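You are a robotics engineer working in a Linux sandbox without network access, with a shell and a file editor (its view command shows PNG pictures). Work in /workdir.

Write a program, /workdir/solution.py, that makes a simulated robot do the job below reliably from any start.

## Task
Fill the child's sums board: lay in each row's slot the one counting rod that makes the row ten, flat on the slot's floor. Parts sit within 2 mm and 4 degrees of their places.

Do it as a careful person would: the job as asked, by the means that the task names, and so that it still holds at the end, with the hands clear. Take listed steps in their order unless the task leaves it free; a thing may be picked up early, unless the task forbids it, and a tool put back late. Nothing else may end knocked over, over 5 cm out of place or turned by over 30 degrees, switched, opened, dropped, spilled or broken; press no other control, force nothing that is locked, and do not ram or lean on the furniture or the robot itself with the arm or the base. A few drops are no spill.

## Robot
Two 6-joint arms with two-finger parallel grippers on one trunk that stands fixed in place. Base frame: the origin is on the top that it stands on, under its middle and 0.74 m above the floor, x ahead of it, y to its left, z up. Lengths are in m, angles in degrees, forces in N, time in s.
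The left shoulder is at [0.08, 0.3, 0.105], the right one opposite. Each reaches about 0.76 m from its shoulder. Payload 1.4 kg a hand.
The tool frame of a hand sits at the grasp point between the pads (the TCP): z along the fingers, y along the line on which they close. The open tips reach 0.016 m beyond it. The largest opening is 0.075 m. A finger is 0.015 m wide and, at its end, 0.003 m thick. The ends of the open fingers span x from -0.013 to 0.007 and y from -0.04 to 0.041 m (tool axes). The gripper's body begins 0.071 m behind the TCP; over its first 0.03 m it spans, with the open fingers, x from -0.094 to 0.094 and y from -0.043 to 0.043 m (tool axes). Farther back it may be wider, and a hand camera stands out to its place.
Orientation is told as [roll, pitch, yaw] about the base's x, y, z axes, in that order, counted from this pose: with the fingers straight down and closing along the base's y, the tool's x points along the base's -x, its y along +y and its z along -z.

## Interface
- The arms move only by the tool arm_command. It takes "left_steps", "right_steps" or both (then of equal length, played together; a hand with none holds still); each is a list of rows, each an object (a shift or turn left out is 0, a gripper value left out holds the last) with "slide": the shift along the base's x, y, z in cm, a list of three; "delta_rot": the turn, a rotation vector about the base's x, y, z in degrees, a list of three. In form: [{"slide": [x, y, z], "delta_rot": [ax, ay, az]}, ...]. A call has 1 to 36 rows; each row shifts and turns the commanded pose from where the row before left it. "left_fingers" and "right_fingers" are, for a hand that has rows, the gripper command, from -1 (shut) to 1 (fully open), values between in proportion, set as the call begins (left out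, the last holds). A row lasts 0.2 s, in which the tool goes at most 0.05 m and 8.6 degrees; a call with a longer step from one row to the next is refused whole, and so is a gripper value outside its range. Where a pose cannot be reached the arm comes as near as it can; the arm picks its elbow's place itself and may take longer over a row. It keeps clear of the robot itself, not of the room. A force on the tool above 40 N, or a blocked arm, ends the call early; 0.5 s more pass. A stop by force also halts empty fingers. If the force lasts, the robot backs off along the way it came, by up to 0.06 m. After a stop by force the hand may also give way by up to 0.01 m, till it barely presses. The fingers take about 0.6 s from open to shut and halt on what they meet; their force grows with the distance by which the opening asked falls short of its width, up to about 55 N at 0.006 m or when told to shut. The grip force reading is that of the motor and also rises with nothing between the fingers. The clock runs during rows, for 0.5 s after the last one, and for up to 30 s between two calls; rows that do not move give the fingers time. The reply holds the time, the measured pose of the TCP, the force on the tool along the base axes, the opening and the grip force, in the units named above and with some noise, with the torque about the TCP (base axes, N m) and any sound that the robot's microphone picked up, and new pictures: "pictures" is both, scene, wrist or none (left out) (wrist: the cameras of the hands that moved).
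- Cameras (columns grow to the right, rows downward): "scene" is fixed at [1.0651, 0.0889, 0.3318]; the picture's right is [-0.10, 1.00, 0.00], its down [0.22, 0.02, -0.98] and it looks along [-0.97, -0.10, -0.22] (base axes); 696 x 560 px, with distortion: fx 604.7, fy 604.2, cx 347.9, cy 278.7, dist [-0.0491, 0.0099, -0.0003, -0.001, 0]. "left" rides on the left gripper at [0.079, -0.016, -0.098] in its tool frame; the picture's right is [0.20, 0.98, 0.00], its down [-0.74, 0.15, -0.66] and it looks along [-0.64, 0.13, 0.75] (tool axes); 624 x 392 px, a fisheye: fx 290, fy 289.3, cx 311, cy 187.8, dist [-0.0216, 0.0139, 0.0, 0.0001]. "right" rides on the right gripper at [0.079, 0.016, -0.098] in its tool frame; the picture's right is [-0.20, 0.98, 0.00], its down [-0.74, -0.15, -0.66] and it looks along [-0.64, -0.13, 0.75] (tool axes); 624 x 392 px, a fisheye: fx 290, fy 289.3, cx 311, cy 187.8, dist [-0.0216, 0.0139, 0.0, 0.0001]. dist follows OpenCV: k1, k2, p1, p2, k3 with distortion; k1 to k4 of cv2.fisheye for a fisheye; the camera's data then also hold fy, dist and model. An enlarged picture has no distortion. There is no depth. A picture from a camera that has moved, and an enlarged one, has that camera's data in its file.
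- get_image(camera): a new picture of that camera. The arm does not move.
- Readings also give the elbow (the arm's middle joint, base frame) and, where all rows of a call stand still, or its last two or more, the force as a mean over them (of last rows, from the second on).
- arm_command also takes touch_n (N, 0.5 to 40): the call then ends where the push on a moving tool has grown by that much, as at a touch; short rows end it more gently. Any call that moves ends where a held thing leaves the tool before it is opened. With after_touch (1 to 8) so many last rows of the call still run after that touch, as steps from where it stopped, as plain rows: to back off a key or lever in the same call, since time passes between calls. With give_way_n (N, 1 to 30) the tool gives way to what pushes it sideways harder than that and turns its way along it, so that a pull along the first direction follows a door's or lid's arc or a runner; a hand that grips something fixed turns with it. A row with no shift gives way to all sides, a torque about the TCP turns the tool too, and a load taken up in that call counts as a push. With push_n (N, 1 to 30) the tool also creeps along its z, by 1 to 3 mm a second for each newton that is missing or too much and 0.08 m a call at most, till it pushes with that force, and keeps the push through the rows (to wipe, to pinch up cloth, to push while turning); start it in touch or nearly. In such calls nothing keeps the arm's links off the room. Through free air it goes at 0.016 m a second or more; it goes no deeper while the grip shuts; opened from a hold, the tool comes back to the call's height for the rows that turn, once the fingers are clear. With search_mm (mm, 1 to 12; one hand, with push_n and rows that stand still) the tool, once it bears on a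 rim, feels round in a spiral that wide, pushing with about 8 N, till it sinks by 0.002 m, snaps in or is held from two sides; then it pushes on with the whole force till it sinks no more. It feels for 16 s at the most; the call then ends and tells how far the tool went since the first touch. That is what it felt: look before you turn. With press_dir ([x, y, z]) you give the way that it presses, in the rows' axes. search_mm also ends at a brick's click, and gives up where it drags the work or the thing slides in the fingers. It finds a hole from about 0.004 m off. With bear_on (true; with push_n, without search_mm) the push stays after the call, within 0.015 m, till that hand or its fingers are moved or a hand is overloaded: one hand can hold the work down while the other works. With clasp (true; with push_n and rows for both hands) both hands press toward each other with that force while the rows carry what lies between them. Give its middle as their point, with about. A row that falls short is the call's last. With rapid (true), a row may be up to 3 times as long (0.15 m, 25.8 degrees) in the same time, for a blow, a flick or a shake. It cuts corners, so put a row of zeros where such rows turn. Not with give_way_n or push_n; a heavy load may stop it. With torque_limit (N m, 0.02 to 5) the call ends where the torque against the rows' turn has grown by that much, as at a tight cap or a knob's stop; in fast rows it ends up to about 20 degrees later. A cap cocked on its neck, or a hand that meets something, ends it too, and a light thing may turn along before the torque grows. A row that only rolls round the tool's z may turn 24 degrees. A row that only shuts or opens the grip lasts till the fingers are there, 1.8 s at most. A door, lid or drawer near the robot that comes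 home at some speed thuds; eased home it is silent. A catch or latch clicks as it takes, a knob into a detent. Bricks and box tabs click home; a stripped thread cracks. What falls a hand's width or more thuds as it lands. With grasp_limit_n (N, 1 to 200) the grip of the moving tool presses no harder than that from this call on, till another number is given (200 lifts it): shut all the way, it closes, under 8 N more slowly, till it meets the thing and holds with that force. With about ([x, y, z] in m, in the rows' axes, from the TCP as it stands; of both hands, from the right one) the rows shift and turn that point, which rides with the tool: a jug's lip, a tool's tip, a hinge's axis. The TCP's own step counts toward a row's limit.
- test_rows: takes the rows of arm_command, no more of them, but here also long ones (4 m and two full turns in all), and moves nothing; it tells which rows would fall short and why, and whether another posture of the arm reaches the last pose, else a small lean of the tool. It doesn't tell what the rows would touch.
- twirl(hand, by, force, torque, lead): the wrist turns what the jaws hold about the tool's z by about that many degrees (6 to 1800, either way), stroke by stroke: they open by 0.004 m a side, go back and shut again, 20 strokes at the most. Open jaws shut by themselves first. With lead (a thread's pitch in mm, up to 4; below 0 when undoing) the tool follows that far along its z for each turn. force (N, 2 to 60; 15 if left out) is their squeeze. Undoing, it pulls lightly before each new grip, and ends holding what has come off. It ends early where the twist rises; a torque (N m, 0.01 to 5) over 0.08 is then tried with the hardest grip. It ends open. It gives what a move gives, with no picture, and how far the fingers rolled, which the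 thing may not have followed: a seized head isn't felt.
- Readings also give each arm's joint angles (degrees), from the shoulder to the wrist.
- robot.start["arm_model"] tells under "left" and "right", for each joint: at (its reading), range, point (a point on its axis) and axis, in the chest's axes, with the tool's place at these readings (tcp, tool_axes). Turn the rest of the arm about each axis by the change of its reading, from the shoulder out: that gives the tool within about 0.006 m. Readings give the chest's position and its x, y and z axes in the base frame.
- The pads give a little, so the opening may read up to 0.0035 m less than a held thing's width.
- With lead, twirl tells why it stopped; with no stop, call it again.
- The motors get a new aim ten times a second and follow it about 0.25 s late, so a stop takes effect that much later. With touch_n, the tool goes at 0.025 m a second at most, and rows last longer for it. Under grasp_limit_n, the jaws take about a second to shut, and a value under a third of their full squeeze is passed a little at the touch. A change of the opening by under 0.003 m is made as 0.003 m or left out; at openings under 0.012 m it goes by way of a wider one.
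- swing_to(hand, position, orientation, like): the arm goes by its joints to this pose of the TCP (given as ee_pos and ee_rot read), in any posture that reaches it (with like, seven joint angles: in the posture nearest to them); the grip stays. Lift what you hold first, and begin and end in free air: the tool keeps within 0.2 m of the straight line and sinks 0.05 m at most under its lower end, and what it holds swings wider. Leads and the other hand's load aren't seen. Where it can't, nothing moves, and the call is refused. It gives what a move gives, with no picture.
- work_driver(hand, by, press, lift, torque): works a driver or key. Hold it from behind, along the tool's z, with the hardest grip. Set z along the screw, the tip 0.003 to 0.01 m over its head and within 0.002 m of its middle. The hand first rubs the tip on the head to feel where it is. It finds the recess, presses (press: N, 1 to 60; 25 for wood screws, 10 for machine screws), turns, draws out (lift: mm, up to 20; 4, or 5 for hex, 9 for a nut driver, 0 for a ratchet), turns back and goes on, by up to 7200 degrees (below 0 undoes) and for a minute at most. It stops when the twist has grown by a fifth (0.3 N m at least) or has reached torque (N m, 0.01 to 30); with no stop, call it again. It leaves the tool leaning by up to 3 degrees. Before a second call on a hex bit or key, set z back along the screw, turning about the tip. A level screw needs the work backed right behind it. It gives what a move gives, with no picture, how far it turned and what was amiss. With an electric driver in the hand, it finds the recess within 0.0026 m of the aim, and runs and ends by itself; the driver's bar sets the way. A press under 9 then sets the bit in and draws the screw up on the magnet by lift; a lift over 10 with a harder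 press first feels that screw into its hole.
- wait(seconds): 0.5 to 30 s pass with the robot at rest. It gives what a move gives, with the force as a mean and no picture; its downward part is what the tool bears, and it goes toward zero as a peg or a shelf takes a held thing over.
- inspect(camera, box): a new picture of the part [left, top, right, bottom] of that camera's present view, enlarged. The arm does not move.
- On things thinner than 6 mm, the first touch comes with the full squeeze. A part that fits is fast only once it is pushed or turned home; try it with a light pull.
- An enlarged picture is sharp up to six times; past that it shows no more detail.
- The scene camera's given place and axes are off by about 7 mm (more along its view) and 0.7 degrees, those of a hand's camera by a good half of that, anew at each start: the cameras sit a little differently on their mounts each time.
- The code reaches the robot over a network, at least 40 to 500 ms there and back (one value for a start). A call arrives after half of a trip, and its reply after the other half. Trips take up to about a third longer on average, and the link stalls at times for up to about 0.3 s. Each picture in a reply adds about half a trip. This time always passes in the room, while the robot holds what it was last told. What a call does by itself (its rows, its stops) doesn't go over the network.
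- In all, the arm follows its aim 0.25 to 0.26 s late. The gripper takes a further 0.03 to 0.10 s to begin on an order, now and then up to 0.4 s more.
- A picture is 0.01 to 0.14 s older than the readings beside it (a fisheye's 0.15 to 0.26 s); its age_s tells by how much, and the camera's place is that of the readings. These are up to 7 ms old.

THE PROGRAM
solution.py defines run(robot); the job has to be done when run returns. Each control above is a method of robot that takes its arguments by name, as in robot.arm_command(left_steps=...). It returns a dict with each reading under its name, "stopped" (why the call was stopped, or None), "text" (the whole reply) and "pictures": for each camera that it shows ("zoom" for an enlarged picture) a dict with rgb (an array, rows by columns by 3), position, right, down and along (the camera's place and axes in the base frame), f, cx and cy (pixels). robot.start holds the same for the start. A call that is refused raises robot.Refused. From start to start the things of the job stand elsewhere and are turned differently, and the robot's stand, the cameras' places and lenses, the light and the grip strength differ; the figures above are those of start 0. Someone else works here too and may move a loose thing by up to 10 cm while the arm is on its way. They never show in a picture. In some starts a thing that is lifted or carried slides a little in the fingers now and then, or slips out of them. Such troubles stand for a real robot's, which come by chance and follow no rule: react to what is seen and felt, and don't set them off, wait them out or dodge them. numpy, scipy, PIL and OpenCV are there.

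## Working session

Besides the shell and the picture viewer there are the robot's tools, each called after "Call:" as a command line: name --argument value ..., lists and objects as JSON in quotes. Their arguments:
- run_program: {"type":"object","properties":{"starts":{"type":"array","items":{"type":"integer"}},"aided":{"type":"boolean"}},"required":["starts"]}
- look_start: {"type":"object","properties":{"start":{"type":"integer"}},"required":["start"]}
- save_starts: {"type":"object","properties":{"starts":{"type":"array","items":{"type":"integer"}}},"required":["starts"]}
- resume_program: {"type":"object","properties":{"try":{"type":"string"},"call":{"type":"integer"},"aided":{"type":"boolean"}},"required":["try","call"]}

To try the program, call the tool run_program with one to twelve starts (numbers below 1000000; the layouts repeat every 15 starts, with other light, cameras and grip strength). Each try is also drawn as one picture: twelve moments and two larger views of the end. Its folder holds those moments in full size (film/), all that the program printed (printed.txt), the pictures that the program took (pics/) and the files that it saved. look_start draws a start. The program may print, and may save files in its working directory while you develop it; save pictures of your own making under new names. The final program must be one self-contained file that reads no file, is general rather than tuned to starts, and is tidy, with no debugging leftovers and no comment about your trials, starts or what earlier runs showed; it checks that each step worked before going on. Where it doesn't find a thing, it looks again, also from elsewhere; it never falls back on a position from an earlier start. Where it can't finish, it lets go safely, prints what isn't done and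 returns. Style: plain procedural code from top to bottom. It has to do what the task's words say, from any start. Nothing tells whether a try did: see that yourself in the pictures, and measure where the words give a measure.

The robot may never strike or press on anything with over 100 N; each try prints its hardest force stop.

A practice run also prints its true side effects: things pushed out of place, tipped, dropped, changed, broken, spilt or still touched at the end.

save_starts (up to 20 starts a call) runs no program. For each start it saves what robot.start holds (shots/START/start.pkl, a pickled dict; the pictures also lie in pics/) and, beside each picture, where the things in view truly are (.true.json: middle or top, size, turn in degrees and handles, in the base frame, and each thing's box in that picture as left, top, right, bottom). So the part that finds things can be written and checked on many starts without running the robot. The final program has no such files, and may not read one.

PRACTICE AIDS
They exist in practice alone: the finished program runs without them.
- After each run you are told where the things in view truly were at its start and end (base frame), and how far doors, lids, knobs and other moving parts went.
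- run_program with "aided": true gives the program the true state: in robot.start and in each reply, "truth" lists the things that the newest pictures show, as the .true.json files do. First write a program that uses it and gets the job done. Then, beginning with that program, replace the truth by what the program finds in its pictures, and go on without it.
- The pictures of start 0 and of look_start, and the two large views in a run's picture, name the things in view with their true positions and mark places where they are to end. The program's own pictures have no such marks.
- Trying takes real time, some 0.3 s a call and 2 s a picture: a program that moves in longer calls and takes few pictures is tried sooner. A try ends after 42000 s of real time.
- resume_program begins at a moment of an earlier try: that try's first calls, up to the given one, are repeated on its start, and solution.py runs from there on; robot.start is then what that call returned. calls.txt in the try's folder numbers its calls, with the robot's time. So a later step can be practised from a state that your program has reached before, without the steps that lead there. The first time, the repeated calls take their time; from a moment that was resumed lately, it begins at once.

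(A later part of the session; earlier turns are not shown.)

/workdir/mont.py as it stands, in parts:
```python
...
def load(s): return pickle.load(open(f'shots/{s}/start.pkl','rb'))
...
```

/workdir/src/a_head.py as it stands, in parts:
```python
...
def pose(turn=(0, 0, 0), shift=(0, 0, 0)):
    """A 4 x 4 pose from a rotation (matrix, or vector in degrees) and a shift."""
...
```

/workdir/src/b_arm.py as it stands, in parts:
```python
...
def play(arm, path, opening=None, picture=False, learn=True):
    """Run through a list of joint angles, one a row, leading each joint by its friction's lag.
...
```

Call:
run_program --starts '[14,2,8,9,20,27]' --aided true

```text
start 14: the program ran to its end; ended at 152 s after 55 calls; force stops 0; side effects: none; picture: runs/005_start14/film.png
truly, at the start (base frame, m): sums board middle [0.247, -0.073, 0.008], turned 82.0 degrees; red counting rod middle [0.259, -0.233, 0.009], turned 96.0 degrees; orange counting rod middle [0.357, 0.145, 0.009], turned 102.0 degrees; yellow counting rod middle [0.175, 0.164, 0.009], turned 62.0 degrees; green counting rod middle [0.324, -0.313, 0.009], turned 95.0 degrees; teal counting rod middle [-0.005, -0.124, 0.009], turned 49.0 degrees; blue counting rod middle [0.295, 0.16, 0.009], turned 93.0 degrees; purple counting rod middle [0.129, -0.328, 0.009], turned 78.0 degrees; pink counting rod middle [0.434, 0.16, 0.009], turned 83.0 degrees; brown counting rod middle [0.233, 0.165, 0.009], turned 73.0 degrees; white counting rod middle [0.227, -0.378, 0.009], turned 94.0 degrees
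truly, at the end (base frame, m): sums board middle [0.247, -0.073, 0.008], turned 82.0 degrees; red counting rod middle [0.259, -0.233, 0.009], turned 96.0 degrees; orange counting rod middle [0.357, 0.145, 0.009], turned 102.0 degrees; yellow counting rod middle [0.175, 0.164, 0.009], turned 62.0 degrees; green counting rod middle [0.324, -0.313, 0.009], turned 95.0 degrees; teal counting rod middle [-0.005, -0.124, 0.009], turned 49.0 degrees; blue counting rod middle [0.295, 0.16, 0.009], turned 93.0 degrees; purple counting rod middle [0.129, -0.328, 0.009], turned 78.0 degrees; pink counting rod middle [0.434, 0.16, 0.009], turned 83.0 degrees; brown counting rod middle [0.233, 0.165, 0.009], turned 73.0 degrees; white counting rod middle [0.227, -0.378, 0.009], turned 94.0 degrees
T right hand would fall short: row 8, 9, 10, 11, 12 (row 8: the arm would meet the robot's body; short by 0.017 m and 6.0 degrees; no clear posture reaches the last pose from here; it does with the tool turned by [6.0, 29.0, 0.0] degrees about the base axes)
right ('rod', 7) [-0.45  6.12 -8.7   0.36  0.52 11.95] fell short 
t: 71.7
left_ee_pos: [0.2721, 0.301, 0.2026]
left_ee_rot: [0.0, -10.1, 0.3]
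left_force: [2.2, 0.0, 2.1]
left_ft_torque: [0.0, -0.06, -0.03]
left_opening: 0.032
left_grasp_force: 0.0
left_joint angles: [-0.2, -9.9, 0.0, 94.7, 85.1, 90.1, 0.1]
left_elbow: [0.0349, 0.2998, 0.365]
right_ee_pos: [0.146, -0.3352, 0.0988]
right_ee_rot: [-2.2, -0.6, 65.6]
right_force: [1.5, -0.2, 2.0]
right_ft_torque: [0.
right ('slot', 7) [ 0.03  0.14  0.54 -1.32 -0.52 -0.02] None [[-0.18, -0.59, -1.05, -0.51, -0.5, -0.65], [0.29, 0.76, 0.46, 0.65, 0.5, 0.48]]
right ('park',) [ 0.81 -0.18  0.92 -0.6   0.2   0.8 ] None 
6 left 0.0 0 0 0.05399999999999999 0
left ('rod', 6) [ 0.2   0.42 -0.3   0.38  0.41  0.31] None 
left ('slot', 6) [ 0.1  -0.23 -0.04  0.11  0.31  0.32] None [[-0.31, -0.75, -0.69, -0.52, -0.43, -0.79], [0.06, 0.73, 0.49, 0.49, 0.38, 0.33]]
5 left 0.0 0 0 0.045 0
left ('rod', 5) [-0.2   0.13 -0.47  0.04  0.41 -0.09] None 
left ('slot', 5) [ 0.03  0.8  -0.93  0.54  0.4  -0.38] None [[-0.33, -1.05, -0.45, -0.79, -0.43, -0.6], [0.16, 0.67, 0.79, 0.47, 0.38, 0.38]]
left ('park',) [ 0.   -0.48  0.38  0.16  0.8  -0.1 ] None 
4 right 0.0 180 0 0.036 180
right ('rod', 4) [ 0.21  0.23  0.52 -1.22 -0.43 -0.05] None 
right ('slot', 4) [-0.   -0.06 -0.23 -0.16 -0.51 -0.42] None [[-0.48, -0.49, -0.94, -0.21, -0.5, -0.63], [0.18, 0.67, -0.1, 1.03, 0.5, 0.39]]
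right ('park',) [ 0.18  0.11  0.52 -0.6   0.51  0.1 ] None 
3 left 0.0 0 0 0.026999999999999996 0
left ('rod', 3) [-0.35 -0.26  0.04 -0.23  0.49 -0.05] None 
left ('slot', 3) [ 0.49  0.34 -0.07 -0.19  0.5   0.49] None [[-0.33, -0.68, -0.42, -0.67, -0.43, -0.57], [0.09, 0.49, 0.59, 0.49, 0.38, 0.18]]
2 left 0.0 0 0 0.018 0
left ('rod', 2) [-0.17  0.21  0.28 -0.59  0.7  -0.57] None 
left ('slot', 2) [-0.01  0.33 -0.15 -0.04  0.49 -0.04] None [[-0.24, -0.85, -0.42, -0.66, -0.43, -0.29], [0.09, 0.49, 0.66, 0.49, 0.38, 0.2]]
left ('park',) [ 0.3  -0.1   0.09  0.09  0.7  -0.  ] None 
1 right 0.0 180 0 0.009 180
right ('rod', 1) [-0.02  0.5  -0.57 -0.45 -0.51 -0.33] None 
right ('slot', 1) [ 0.   -0.46  0.98 -0.36 -0.38 -0.37] None [[-0.57, -0.55, -1.24, 0.01, -0.5, -0.46], [0.19, 0.91, -0.08, 1.51, 0.5, 0.52]]

start 2: the program ran to its end; ended at 126 s after 51 calls; force stops 0; side effects: none; picture: runs/005_start2/film.png
truly, at the start (base frame, m): sums board middle [0.329, 0.238, 0.008], turned 53.0 degrees; red counting rod middle [0.196, 0.098, 0.009], turned 42.0 degrees; orange counting rod middle [0.47, 0.353, 0.009], turned 50.0 degrees; yellow counting rod middle [0.25, 0.477, 0.009], turned 64.0 degrees; green counting rod middle [0.307, -0.048, 0.009], turned 62.0 degrees; teal counting rod middle [0.056, 0.11, 0.009], turned 18.0 degrees; blue counting rod middle [0.461, 0.415, 0.009], turned 58.0 degrees; purple counting rod middle [0.112, 0.058, 0.009], turned 48.0 degrees; pink counting rod middle [0.556, 0.359, 0.009], turned 83.0 degrees; brown counting rod middle [0.407, 0.485, 0.009], turned 50.0 degrees; white counting rod middle [0.227, -0.019, 0.009], turned 52.0 degrees; clamp leaflet middle [0.242, 0.505, -0.247], turned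 55.0 degrees
truly, at the end (base frame, m): sums board middle [0.329, 0.238, 0.008], turned 53.0 degrees; red counting rod middle [0.196, 0.098, 0.009], turned 42.0 degrees; orange counting rod middle [0.47, 0.353, 0.009], turned 50.0 degrees; yellow counting rod middle [0.25, 0.477, 0.009], turned 64.0 degrees; green counting rod middle [0.307, -0.048, 0.009], turned 62.0 degrees; teal counting rod middle [0.056, 0.11, 0.009], turned 18.0 degrees; blue counting rod middle [0.461, 0.415, 0.009], turned 58.0 degrees; purple counting rod middle [0.112, 0.058, 0.009], turned 48.0 degrees; pink counting rod middle [0.556, 0.359, 0.009], turned 83.0 degrees; brown counting rod middle [0.407, 0.485, 0.009], turned 50.0 degrees; white counting rod middle [0.227, -0.019, 0.009], turned 52.0 degrees; clamp leaflet middle [0.242, 0.505, -0.247], turned 55.0 degrees
 ('survey', 30) [-0.14 -0.43  0.28  0.41  0.05 -0.59] None 
right ('survey', 60) [ 0.14 -0.29  0.13  0.32  0.27 -0.49] None 
right ('park',) [-0.26 -0.59  0.65  0.44  0.57 -0.69] None 
10 left 0.4 0 0 0.055 0
left ('rod', 10) [-0.07  0.35 -0.21 -0.34 -0.21 -0.09] None 
left ('slot', 10) [-0.11  0.32 -0.37  0.35  0.12 -0.07] None [[-0.52, -0.77, -0.31, -0.63, -0.5, -0.47], [0.28, 0.57, 0.56, 0.45, 0.5, 0.4]]
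9 left 0.0 180 0 0.055 180
left ('rod', 9) [-0.19  0.01  0.04  0.3   0.32 -0.07] None 
left ('slot', 9) [-0.28  0.16  0.24 -0.29 -0.28 -0.25] None [[-0.43, -0.85, -0.33, -0.49, -0.5, -0.47], [0.42, 0.56, 0.44, 0.45, 0.5, 0.56]]
8 left 1.3 0 8 0.055 0
left ('rod', 8) [-0.34  0.26 -0.73  0.64 -0.14 -0.13] None 
left ('slot', 8) [ 0.12 -0.25  0.17 -0.01 -0.27 -0.05] None [[-0.26, -0.72, -0.03, -0.48, -0.5, -0.38], [0.36, 0.43, 0.36, 0.15, 0.57, 0.56]]
7 left 3.1 180 16 0.055 180
left ('rod', 7) [ 0.23 -0.45  0.21 -0.13  0.04  0.33] None 
left ('slot', 7) [-0.04  0.04  0.32 -0.19  0.27 -0.23] None [[-0.24, -0.49, -0.19, -0.42, -0.52, -0.26], [0.25, 0.41, 0.25, 0.24, 0.43, 0.39]]
6 left 0.0 180 0 0.05399999999999999 180
left ('rod', 6) [-0.06 -0.3   0.31 -0.4  -0.27  0.11] None 
left ('slot', 6) [-0.23  0.51 -0.41  0.35  0.12 -0.2 ] None [[-0.21, -0.75, -0.34, -0.59, -0.52, -0.32], [0.36, 0.56, 0.46, 0.44, 0.57, 0.49]]
5 left 0.0 180 0 0.045 180
left ('rod', 5) [-0.14 -0.55  0.22  0.02  0.18 -0.16] None 
left ('slot', 5) [-0.02  0.14  0.09 -0.03  0.91 -0.02] None [[-0.2, -0.47, -0.38, -0.58, -0.52, -0.31], [0.43, 0.49, 0.35, 0.43, 0.57, 0.57]]
4 left 2.2 180 0 0.036 180
left ('rod', 4) [ 0.16 -0.5   0.52 -0.29  0.49  0.02] None 
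left ('slot', 4) [ 0.02  0.43 -0.39  0.08  0.95  0.19] None [[-0.21, -0.69, -0.64, -0.62, -0.52, -0.4], [0.35, 0.74, 0.54, 0.57, 0.57, 0.56]]
3 left 0.0 180 0 0.026999999999999996 180
left ('rod', 3) [ 0.03  0.5  -0.4  -0.19  1.04 -0.01] None 
left ('slot', 3) [-0.15  0.24 -0.01 -0.12  0.71  0.06] None [[-0.23, -0.81, -0.64, -0.62, -0.52, -0.4], [0.43, 0.48, 0.54, 0.57, 0.57, 0.53]]
2 left 0.0 180 0 0.018 180
left ('rod', 2) [ 0.05 -0.52  0.36 -0.27  0.7   0.25] None 
left ('slot', 2) [-0.02  0.27 -0.3   0.1   0.73 -0.29] None [[-0.22, -0.94, -0.82, -0.66, -0.52, -0.25], [0.41, 0.74, 0.69, 0.71, 0.57, 0.53]]
1 left 0.0 180 0 0.009 180
left ('rod', 1) [-0.1  -0.27  0.3  -0.43  0.29  0.07] None 
left ('slot', 1) [ 0.03  0.15 -0.1   0.1   1.04 -0.13] None [[-0.23, -0.81, -0.77, -0.66, -0.52, -0.19], [0.46, 0.67, 0.54, 0.71, 0.57, 0.5]]

start 8: the program ran to its end; ended at 141 s after 55 calls; force stops 0; side effects: none; picture: runs/005_start8/film.png
truly, at the start (base frame, m): sums board middle [0.326, 0.219, 0.008], turned 50.0 degrees; red counting rod middle [0.32, 0.019, 0.009], turned 36.0 degrees; orange counting rod middle [0.509, 0.333, 0.009], turned 41.0 degrees; yellow counting rod middle [0.34, 0.475, 0.009], turned 15.0 degrees; green counting rod middle [0.144, -0.023, 0.009], turned 59.0 degrees; teal counting rod middle [0.063, 0.115, 0.009], turned 66.0 degrees; blue counting rod middle [0.476, 0.356, 0.009], turned 52.0 degrees; purple counting rod middle [0.122, 0.07, 0.009], turned 47.0 degrees; pink counting rod middle [0.591, 0.317, 0.009], turned 68.0 degrees; brown counting rod middle [0.442, 0.459, 0.009], turned 48.0 degrees; white counting rod middle [0.174, -0.054, 0.009], turned 50.0 degrees
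truly, at the end (base frame, m): sums board middle [0.326, 0.219, 0.008], turned 50.0 degrees; red counting rod middle [0.32, 0.019, 0.009], turned 36.0 degrees; orange counting rod middle [0.509, 0.333, 0.009], turned 41.0 degrees; yellow counting rod middle [0.34, 0.475, 0.009], turned 15.0 degrees; green counting rod middle [0.144, -0.023, 0.009], turned 59.0 degrees; teal counting rod middle [0.063, 0.115, 0.009], turned 66.0 degrees; blue counting rod middle [0.476, 0.356, 0.009], turned 52.0 degrees; purple counting rod middle [0.122, 0.07, 0.009], turned 47.0 degrees; pink counting rod middle [0.591, 0.317, 0.009], turned 68.0 degrees; brown counting rod middle [0.442, 0.459, 0.009], turned 48.0 degrees; white counting rod middle [0.174, -0.054, 0.009], turned 50.0 degrees; clamp leaflet middle [0.285, 0.473, -0.247], turned 49.0 degrees
one 
right ('survey', 30) [ 0.17 -0.11  0.19  0.5   0.32 -0.51] None 
right ('survey', 60) [ 0.02 -0.2  -0.12  0.48  0.38 -0.5 ] None 
right ('park',) [-0.11 -1.21  0.87  0.69  0.71 -0.8 ] None 
10 left 0.2 0 0 0.055 0
left ('rod', 10) [ 0.08  0.04  0.17 -0.55  0.42 -0.16] None 
left ('slot', 10) [-0.14  0.14 -0.08  0.22  0.61  0.11] None [[-0.31, -0.69, -0.64, -0.53, -0.5, -0.52], [0.29, 0.81, 0.51, 0.73, 0.5, 0.55]]
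9 left 0.0 180 0 0.055 180
left ('rod', 9) [-0.22  0.2  -0.25  0.71  0.51 -0.08] None 
left ('slot', 9) [ 0.03  0.35 -0.02  0.12  0.   -0.03] None [[-0.2, -0.86, -0.52, -0.58, -0.5, -0.52], [0.28, 0.71, 0.53, 0.43, 0.5, 0.61]]
8 left 2.8 0 16 0.055 0
left ('rod', 8) [-0.02  0.37 -1.12  0.6   0.24  0.08] None 
left ('slot', 8) [-0.29  0.07 -0.33  0.14  0.02 -0.19] None [[-0.18, -0.9, -0.22, -0.66, -0.5, -0.57], [0.42, 0.52, 0.69, 0.14, 0.38, 0.7]]
7 left 1.9 180 16 0.055 180
left ('rod', 7) [ 0.41 -0.58  0.26 -0.21  0.11  0.23] None 
left ('slot', 7) [ 0.01 -0.22  0.52 -0.56  0.08 -0.02] None [[-0.19, -0.61, -0.48, -0.55, -0.55, -0.56], [0.21, 0.63, 0.56, 0.42, 0.34, 0.59]]
6 left 0.0 180 0 0.05399999999999999 180
left ('rod', 6) [ 0.02 -0.31  0.27  0.44 -0.41  0.1 ] None 
left ('slot', 6) [ 0.31  0.25 -0.02  0.22  0.3   0.52] None [[-0.2, -0.74, -0.61, -0.66, -0.55, -0.61], [0.06, 0.78, 0.57, 0.2, 0.55, 0.32]]
5 left 4.2 0 -8 0.045 180
left ('rod', 5) [-0.44 -0.49  0.07  0.08 -0.48 -0.23] None 
left ('slot', 5) [ 0.04  0.36 -0.19  0.06  0.27 -0.3 ] None [[-0.22, -0.49, -0.52, -0.7, -0.31, -0.5], [0.28, 0.6, 0.53, 0.17, 0.41, 0.47]]
4 left 3.0 0 0 0.036 180
left ('rod', 4) [ 0.17  0.02 -0.09 -0.19  0.09  0.16] None 
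left ('slot', 4) [ 0.09  0.19  0.1  -0.48 -0.11  0.09] None [[-0.26, -0.59, -0.47, -0.46, -0.36, -0.58], [0.2, 0.59, 0.48, 0.26, 0.41, 0.43]]
3 left 0.0 180 0 0.026999999999999996 180
left ('rod', 3) [ 0.06 -0.01  0.26 -0.48 -0.13 -0.09] None 
left ('slot', 3) [ 0.17  0.34 -0.34  0.08 -0.39 -0.11] None [[-0.29, -0.76, -0.6, -0.5, -0.36, -0.53], [0.11, 0.6, 0.65, 0.51, 0.41, 0.48]]
2 left 0.8 180 0 0.018 180
left ('rod', 2) [-0.01  0.19 -0.38  0.07 -0.35 -0.05] None 
left ('slot', 2) [-0.11 -0.1   0.11  0.06 -0.18  0.42] None [[-0.23, -0.71, -0.41, -0.53, -0.36, -0.51], [0.12, 0.51, 0.59, 0.47, 0.41, 0.48]]
1 left 0.0 180 0 0.009 180
left ('rod', 1) [-0.04 -0.2   0.33 -0.49 -0.03  0.12] None 
left ('slot', 1) [ 0.1   0.13 -0.15 -0.01  0.38  0.09] None [[-0.28, -0.77, -0.58, -0.52, -0.36, -0.55], [0.14, 0.6, 0.67, 0.71, 0.41, 0.42]]

start 9: the program ran to its end; ended at 149 s after 53 calls; force stops 0; side effects: none; picture: runs/005_start9/film.png
truly, at the start (base frame, m): sums board middle [0.303, 0.212, 0.008], turned 78.0 degrees; red counting rod middle [0.126, 0.08, 0.009], turned 57.0 degrees; orange counting rod middle [0.487, 0.349, 0.009], turned 56.0 degrees; yellow counting rod middle [0.131, 0.438, 0.009], turned 42.0 degrees; green counting rod middle [0.365, -0.059, 0.009], turned 105.0 degrees; teal counting rod middle [0.012, 0.139, 0.009], turned 50.0 degrees; blue counting rod middle [0.313, 0.435, 0.009], turned 72.0 degrees; purple counting rod middle [0.157, -0.037, 0.009], turned 90.0 degrees; pink counting rod middle [0.457, 0.434, 0.009], turned 85.0 degrees; brown counting rod middle [0.274, 0.498, 0.009], turned 76.0 degrees; white counting rod middle [0.269, -0.09, 0.009], turned 76.0 degrees; clamp leaflet middle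 [0.123, 0.43, -0.247], turned 75.0 degrees
truly, at the end (base frame, m): sums board middle [0.303, 0.212, 0.008], turned 78.0 degrees; red counting rod middle [0.126, 0.08, 0.009], turned 57.0 degrees; orange counting rod middle [0.487, 0.349, 0.009], turned 56.0 degrees; yellow counting rod middle [0.131, 0.438, 0.009], turned 42.0 degrees; green counting rod middle [0.365, -0.059, 0.009], turned 105.0 degrees; teal counting rod middle [0.012, 0.139, 0.009], turned 50.0 degrees; blue counting rod middle [0.313, 0.435, 0.009], turned 72.0 degrees; purple counting rod middle [0.157, -0.037, 0.009], turned 90.0 degrees; pink counting rod middle [0.457, 0.434, 0.009], turned 85.0 degrees; brown counting rod middle [0.274, 0.498, 0.009], turned 76.0 degrees; white counting rod middle [0.269, -0.09, 0.009], turned 76.0 degrees; clamp leaflet middle [0.123, 0.43, -0.247], turned 75.0 degrees
.08] None 
left ('slot', 9) [ 0.12 -0.23  0.1   0.29 -1.1  -0.09] None [[-0.29, -0.93, -0.69, -0.57, -0.5, -0.39], [0.22, 0.92, 0.62, 0.61, 0.5, 0.48]]
8 left 0.0 180 0 0.055 180
left ('rod', 8) [-0.1  -0.01 -0.04  0.35 -0.49 -0.2 ] None 
left ('slot', 8) [-0.04  0.24 -0.52  0.4  -0.98  0.18] None [[-0.24, -1.05, -0.67, -0.77, -0.5, -0.29], [0.24, 0.93, 0.88, 0.43, 0.5, 0.39]]
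7 left 0.0 0 0 0.055 0
left ('rod', 7) [-0.17  0.2  -0.05 -0.11 -0.68  0.05] None 
left ('slot', 7) [-0.25  0.02  0.09 -0.44 -0.21 -0.36] None [[-0.12, -1.06, -0.65, -0.55, -0.5, -0.13], [0.32, 0.83, 0.84, 0.48, 0.5, 0.39]]
6 left 0.0 180 0 0.05399999999999999 180
left ('rod', 6) [ 0.24  0.47 -0.28 -0.38 -0.2   0.13] None 
left ('slot', 6) [ 0.02  0.11 -0.11 -0.3  -0.71 -0.21] None [[-0.23, -1.11, -0.51, -0.55, -0.5, -0.13], [0.32, 0.59, 0.89, 0.48, 0.5, 0.43]]
5 left 1.7 0 -8 0.045 0
TEST left hand would fall short: row 28 (row 28: the arm would meet the robot's body; short by 0.032 m and 0.0 degrees; no clear posture reaches the last pose from here; it does with the tool turned by [10.0, 11.0, -2.0] degrees about the base axes)
left ('rod', 5) [ 0.03 -1.02  0.52  0.15 -0.23  0.11] None 
left ('slot', 5) [ 0.22  0.47 -0.18  0.03  0.28  0.47] None [[-0.34, -0.81, -0.42, -0.63, -0.52, -0.42], [0.3, 0.36, 0.63, 0.47, 0.5, 0.43]]
4 left 1.0 0 -8 0.036 0
left ('rod', 4) [-0.05  0.27 -1.62  1.46 -0.09  0.02] None 
left ('slot', 4) [ 0.19 -0.22  0.22 -0.57  0.31  0.21] None [[-0.44, -0.71, -0.12, -0.34, -0.68, -0.52], [0.32, 0.22, 0.52, 0.17, 0.54, 0.42]]
3 left 0.9 180 0 0.026999999999999996 180
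TEST left hand would fall short: row 20 (row 20: the arm would meet the robot's body; short by 0.026 m and 0.0 degrees; no clear posture reaches the last pose from here; it does with the tool turned by [-11.0, -10.0, 0.0] degrees about the base axes)
left ('rod', 3) [-0.07 -0.66 -0.1   0.29  0.18  0.  ] None 
left ('slot', 3) [ 0.08 -0.2  -0.39  0.07  0.11 -0.02] None [[-0.4, -0.41, -0.12, -0.49, -0.68, -0.52], [0.28, 0.22, 0.57, 0.14, 0.46, 0.43]]
2 left 0.0 180 0 0.018 180
left ('rod', 2) [-0.04 -0.83  0.93 -0.3   0.1  -0.06] None 
left ('slot', 2) [-0.11  0.54 -0.04 -0.23  0.16  0.14] None [[-0.32, -0.67, -0.42, -0.37, -0.68, -0.49], [0.28, 0.52, 0.59, 0.28, 0.46, 0.36]]
1 left 1.3 0 -8 0.009 0
left ('rod', 1) [-0.23 -0.04  0.25  0.02 -0.29 -0.23] None 
left ('slot', 1) [-0.55 -0.26  0.07 -0.27  0.1  -0.41] None [[-0.05, -0.54, -0.54, -0.38, -0.58, -0.17], [0.39, 0.54, 0.56, 0.42, 0.46, 0.36]]

start 20: the program ran to its end; ended at 117 s after 50 calls; force stops 0; side effects: none; picture: runs/005_start20/film.png
truly, at the start (base frame, m): sums board middle [0.265, 0.077, 0.008], turned 89.0 degrees; red counting rod middle [0.156, -0.081, 0.009], turned 50.0 degrees; orange counting rod middle [0.371, 0.27, 0.009], turned 57.0 degrees; yellow counting rod middle [0.185, 0.334, 0.009], turned 90.0 degrees; green counting rod middle [0.407, -0.129, 0.009], turned 96.0 degrees; teal counting rod middle [0.093, -0.105, 0.009], turned 61.0 degrees; blue counting rod middle [0.303, 0.339, 0.009], turned 81.0 degrees; purple counting rod middle [0.206, -0.16, 0.009], turned 84.0 degrees; pink counting rod middle [0.423, 0.287, 0.009], turned 89.0 degrees; brown counting rod middle [0.25, 0.366, 0.009], turned 91.0 degrees; white counting rod middle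 [0.293, -0.221, 0.009], turned 83.0 degrees
truly, at the end (base frame, m): sums board middle [0.265, 0.077, 0.008], turned 89.0 degrees; red counting rod middle [0.156, -0.081, 0.009], turned 50.0 degrees; orange counting rod middle [0.371, 0.27, 0.009], turned 57.0 degrees; yellow counting rod middle [0.185, 0.334, 0.009], turned 90.0 degrees; green counting rod middle [0.407, -0.129, 0.009], turned 96.0 degrees; teal counting rod middle [0.093, -0.105, 0.009], turned 61.0 degrees; blue counting rod middle [0.303, 0.339, 0.009], turned 81.0 degrees; purple counting rod middle [0.206, -0.16, 0.009], turned 84.0 degrees; pink counting rod middle [0.423, 0.287, 0.009], turned 89.0 degrees; brown counting rod middle [0.25, 0.366, 0.009], turned 91.0 degrees; white counting rod middle [0.293, -0.221, 0.009], turned 83.0 degrees; clamp leaflet middle [0.085, 0.282, -0.247], turned 85.0 degrees
7, -1.06, -0.3, -0.75, -0.46, -0.46], [0.31, 0.67, 0.78, 0.65, 0.5, 0.55]]
9 left 1.0 0 8 0.055 0
left ('rod', 9) [ 0.01 -0.73  0.39  0.21  0.06  0.07] None 
left ('slot', 9) [ 0.03 -0.16  0.49 -0.32 -0.23  0.46] None [[-0.38, -0.76, -0.55, -0.75, -0.34, -0.5], [0.29, 0.75, 0.58, 0.7, 0.47, 0.32]]
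8 left 0.0 0 0 0.055 0
left ('rod', 8) [-0.08  0.17  0.21 -0.34  0.21 -0.17] None 
left ('slot', 8) [-0.    0.11 -0.32 -0.05 -0.42 -0.14] None [[-0.34, -0.85, -0.55, -0.58, -0.45, -0.41], [0.29, 0.75, 0.48, 0.7, 0.47, 0.39]]
7 left 1.0 0 -8 0.055 0
left ('rod', 7) [-0.06  0.43 -1.06  0.83  0.05  0.04] None 
left ('slot', 7) [ 0.11  0.05 -0.05 -0.08  0.28  0.14] None [[-0.4, -0.87, -0.25, -0.54, -0.61, -0.48], [0.33, 0.53, 0.5, 0.4, 0.47, 0.37]]
6 left 0.0 0 0 0.05399999999999999 0
left ('rod', 6) [ 0.11 -0.18  0.02 -0.28  0.02  0.23] None 
left ('slot', 6) [ 0.06  0.    0.14  0.14  0.08 -0.06] None [[-0.45, -0.78, -0.32, -0.54, -0.61, -0.6], [0.29, 0.53, 0.49, 0.47, 0.46, 0.4]]
5 left 0.0 0 0 0.045 0
left ('rod', 5) [-0.05 -0.1  -0.06 -0.01  0.21  0.16] None 
left ('slot', 5) [ 0.08 -0.08 -0.07  0.13  0.52  0.09] None [[-0.49, -0.74, -0.29, -0.6, -0.61, -0.64], [0.32, 0.58, 0.53, 0.47, 0.46, 0.32]]
left ('park',) [-0.03 -0.1   0.31 -0.2   0.92  0.39] None 
4 right 1.0 180 -8 0.036 180
right ('rod', 4) [ 0.07  0.48 -0.58 -0.15 -0.12 -0.26] None 
right ('slot', 4) [ 0.01 -0.28  0.2   0.21 -0.03  0.02] None [[-0.34, -0.8, -0.41, -0.73, -0.44, -0.42], [0.38, 0.8, 0.56, 0.6, 0.52, 0.54]]
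right ('park',) [-0.22 -0.12  0.07 -0.11  0.31 -0.  ] None 
3 left 0.0 0 0 0.026999999999999996 0
left ('rod', 3) [ 0.5  -0.53 -0.18  0.18  0.4  -0.21] None 
left ('slot', 3) [ 0.04  0.27  0.05 -0.2  -0.09  0.05] None [[-0.48, -0.43, -0.47, -0.59, -0.61, -0.54], [0.04, 0.44, 0.62, 0.57, 0.46, 0.09]]
2 left 1.5 0 8 0.018 0
left ('rod', 2) [-0.12 -0.16  0.12 -0.09  0.02 -0.04] None 
left ('slot', 2) [-0.34  0.08  0.01  0.   -0.15 -0.63] None [[-0.41, -0.47, -0.53, -0.55, -0.54, -0.51], [0.21, 0.52, 0.61, 0.57, 0.45, 0.39]]
1 left 0.0 0 0 0.009 0
left ('rod', 1) [-0.19 -0.08 -0.22  0.31 -0.3  -0.19] None 
TEST left hand would fall short: row 7 (row 7: the arm would meet the robot's body; short by 0.006 m and 0.0 degrees; no clear posture reaches the last pose from here; it does with the tool turned by [0.0, 15.0, 0.0] degrees about the base axes)
left ('slot', 1) [-0.29  0.22  0.05  0.21 -0.39  0.11] None [[-0.27, -0.58, -0.41, -0.66, -0.39, -0.42], [0.31, 0.56, 0.59, 0.41, 0.45, 0.34]]

start 27: the program ran to its end; ended at 165 s after 55 calls; force stops 0; side effects: none; picture: runs/005_start27/film.png
truly, at the start (base frame, m): sums board middle [0.233, -0.006, 0.008], turned 83.0 degrees; red counting rod middle [0.298, -0.23, 0.009], turned 59.0 degrees; orange counting rod middle [0.337, 0.163, 0.009], turned 70.0 degrees; yellow counting rod middle [0.122, 0.187, 0.009], turned 48.0 degrees; green counting rod middle [0.386, -0.231, 0.009], turned 89.0 degrees; teal counting rod middle [-0.003, -0.139, 0.009], turned 120.0 degrees; blue counting rod middle [0.298, 0.235, 0.009], turned 95.0 degrees; purple counting rod middle [0.167, -0.239, 0.009], turned 81.0 degrees; pink counting rod middle [0.418, 0.21, 0.009], turned 84.0 degrees;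 brown counting rod middle [0.229, 0.222, 0.009], turned 71.0 degrees; white counting rod middle [0.214, -0.325, 0.009], turned 74.0 degrees
truly, at the end (base frame, m): sums board middle [0.233, -0.006, 0.008], turned 83.0 degrees; red counting rod middle [0.298, -0.23, 0.009], turned 59.0 degrees; orange counting rod middle [0.337, 0.163, 0.009], turned 70.0 degrees; yellow counting rod middle [0.122, 0.187, 0.009], turned 48.0 degrees; green counting rod middle [0.386, -0.231, 0.009], turned 89.0 degrees; teal counting rod middle [-0.003, -0.139, 0.009], turned 120.0 degrees; blue counting rod middle [0.298, 0.235, 0.009], turned 95.0 degrees; purple counting rod middle [0.167, -0.239, 0.009], turned 81.0 degrees; pink counting rod middle [0.418, 0.21, 0.009], turned 84.0 degrees; brown counting rod middle [0.229, 0.222, 0.009], turned 71.0 degrees; white counting rod middle [0.214, -0.325, 0.009], turned 74.0 degrees; clamp leaflet middle [0.069, 0.186, -0.247], turned 82.0 degrees
ot', 9) [ 0.13 -0.35  0.96 -0.83  0.2   0.12] None [[-0.32, -0.46, -0.9, -0.65, -0.5, -0.46], [0.36, 1.08, 0.48, 0.86, 0.5, 0.49]]
8 left 0.0 0 0 0.055 0
left ('rod', 8) [ 0.02  0.35  0.05 -0.07  0.7  -0.19] None 
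left ('slot', 8) [-0.05  0.16  0.2   0.18  0.1   0.15] None [[-0.33, -0.63, -1.0, -0.61, -0.5, -0.36], [0.38, 0.99, 0.46, 0.77, 0.5, 0.41]]
left ('park',) [0.21 0.02 0.02 0.19 0.99 0.1 ] None 
7 right 0.0 180 0 0.055 180
right ('rod', 7) [ 0.09 -0.51  0.19 -0.19  0.4  -0.31] None 
right ('slot', 7) [-0.01 -0.17  0.25 -0.13  0.41 -0.08] None [[-0.26, -0.14, -0.74, -0.57, -0.5, -0.37], [0.25, 0.94, 0.26, 0.54, 0.5, 0.36]]
right ('park',) [0.01 0.13 0.02 0.19 0.89 0.3 ] None 
6 left 0.0 0 0 0.05399999999999999 0
left ('rod', 6) [ 0.05  0.54 -0.33  0.02  0.52  0.17] None 
left ('slot', 6) [-0.13  0.03 -0.47  0.19  0.13  0.12] None [[-0.44, -0.65, -0.76, -0.63, -0.5, -0.45], [0.43, 0.71, 0.61, 0.58, 0.5, 0.3]]
5 left 0.1 0 0 0.045 0
left ('rod', 5) [ 0.09  0.28 -0.5   0.36 -0.11 -0.29] None 
left ('slot', 5) [-0.25  0.26 -0.   -0.06  0.21  0.26] None [[-0.31, -0.78, -0.51, -0.59, -0.5, -0.58], [0.38, 0.57, 0.62, 0.4, 0.5, 0.45]]
left ('park',) [-0.1  -0.29 -0.39  0.    0.9  -0.1 ] None 
4 right 0.0 180 0 0.036 180
right ('rod', 4) [ 0.07  0.32  0.25 -0.22  0.58 -0.07] None 
right ('slot', 4) [ 0.12  0.05  0.1  -0.41  0.41 -0.17] None [[-0.27, -0.2, -0.79, -0.46, -0.5, -0.34], [0.16, 0.75, 0.12, 0.65, 0.5, 0.3]]
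right ('park',) [ 0.18  0.46 -0.61  0.24  0.92  0.4 ] None 
3 left 0.0 0 0 0.026999999999999996 0
TEST left hand would fall short: row 18 (row 18: the arm would meet the robot's body; short by 0.004 m and 0.0 degrees; no clear posture reaches the last pose from here; it does with the tool turned by [10.0, 11.0, 0.0] degrees about the base axes)
left ('rod', 3) [ 0.12 -0.29  0.16 -0.12  0.21 -0.26] None 
left ('slot', 3) [ 0.22 -0.07  0.42  0.05  0.31  0.32] None [[-0.37, -0.48, -0.53, -0.56, -0.5, -0.44], [0.32, 0.61, 0.54, 0.4, 0.5, 0.34]]
2 left 0.0 0 0 0.018 0
left ('rod', 2) [-0.17  0.09  0.03 -0.31  0.85  0.02] None 
left ('slot', 2) [-0.01  0.27 -0.15  0.16  0.29 -0.22] None [[-0.28, -0.62, -0.54, -0.56, -0.5, -0.46], [0.32, 0.56, 0.61, 0.4, 0.5, 0.45]]
left ('park',) [-0.02  0.01 -0.38  0.11  1.01  0.1 ] None 
1 right 0.0 180 0 0.009 180
right ('rod', 1) [ 0.11  0.05  0.14 -0.07  0.48  0.18] None 
right ('slot', 1) [-0.09 -0.24  0.08 -0.22  0.41 -0.08] None [[-0.36, -0.43, -0.83, -0.42, -0.5, -0.43], [0.15, 0.85, 0.35, 0.65, 0.5, 0.14]]
```

```bash
cd /workdir
cat > sheet.py <<'E'
import cv2,numpy as np
def sheet(ims,cols,name='v/a.png',scale=1,gain=False):
    h=max(i.shape[0] for i in ims);w=max(i.shape[1] for i in ims);rows=(len(ims)+cols-1)//cols
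    M=np.zeros((rows*h,cols*w,3),np.uint8)
    for n,i in enumerate(ims):
        if i.ndim==2: i=np.dstack([i]*3)
        M[n//cols*h:n//cols*h+i.shape[0],n%cols*w:n%cols*w+i.shape[1]]=i
    if scale!=1: M=cv2.resize(M,None,fx=scale,fy=scale,interpolation=cv2.INTER_AREA if scale<1 else cv2.INTER_CUBIC)
    cv2.imwrite('/workdir/'+name,M[...,::-1])
E
python3 -c "
import pickle;from sheet import *
ims=[]
for s,ii in((14,(0,1,2)),(8,(0,2,4)),(9,(1,6,10)),(2,(6,9,25)),(27,(6,8,7))):
    L=pickle.load(open(f'runs/005_start{s}/log.pkl','rb'))
    ims+=[L[i][-1]['pictures'][L[i][1]]['rgb'] for i in ii]
sheet(ims,3,scale=.75)"
```

```text
(no output)
```

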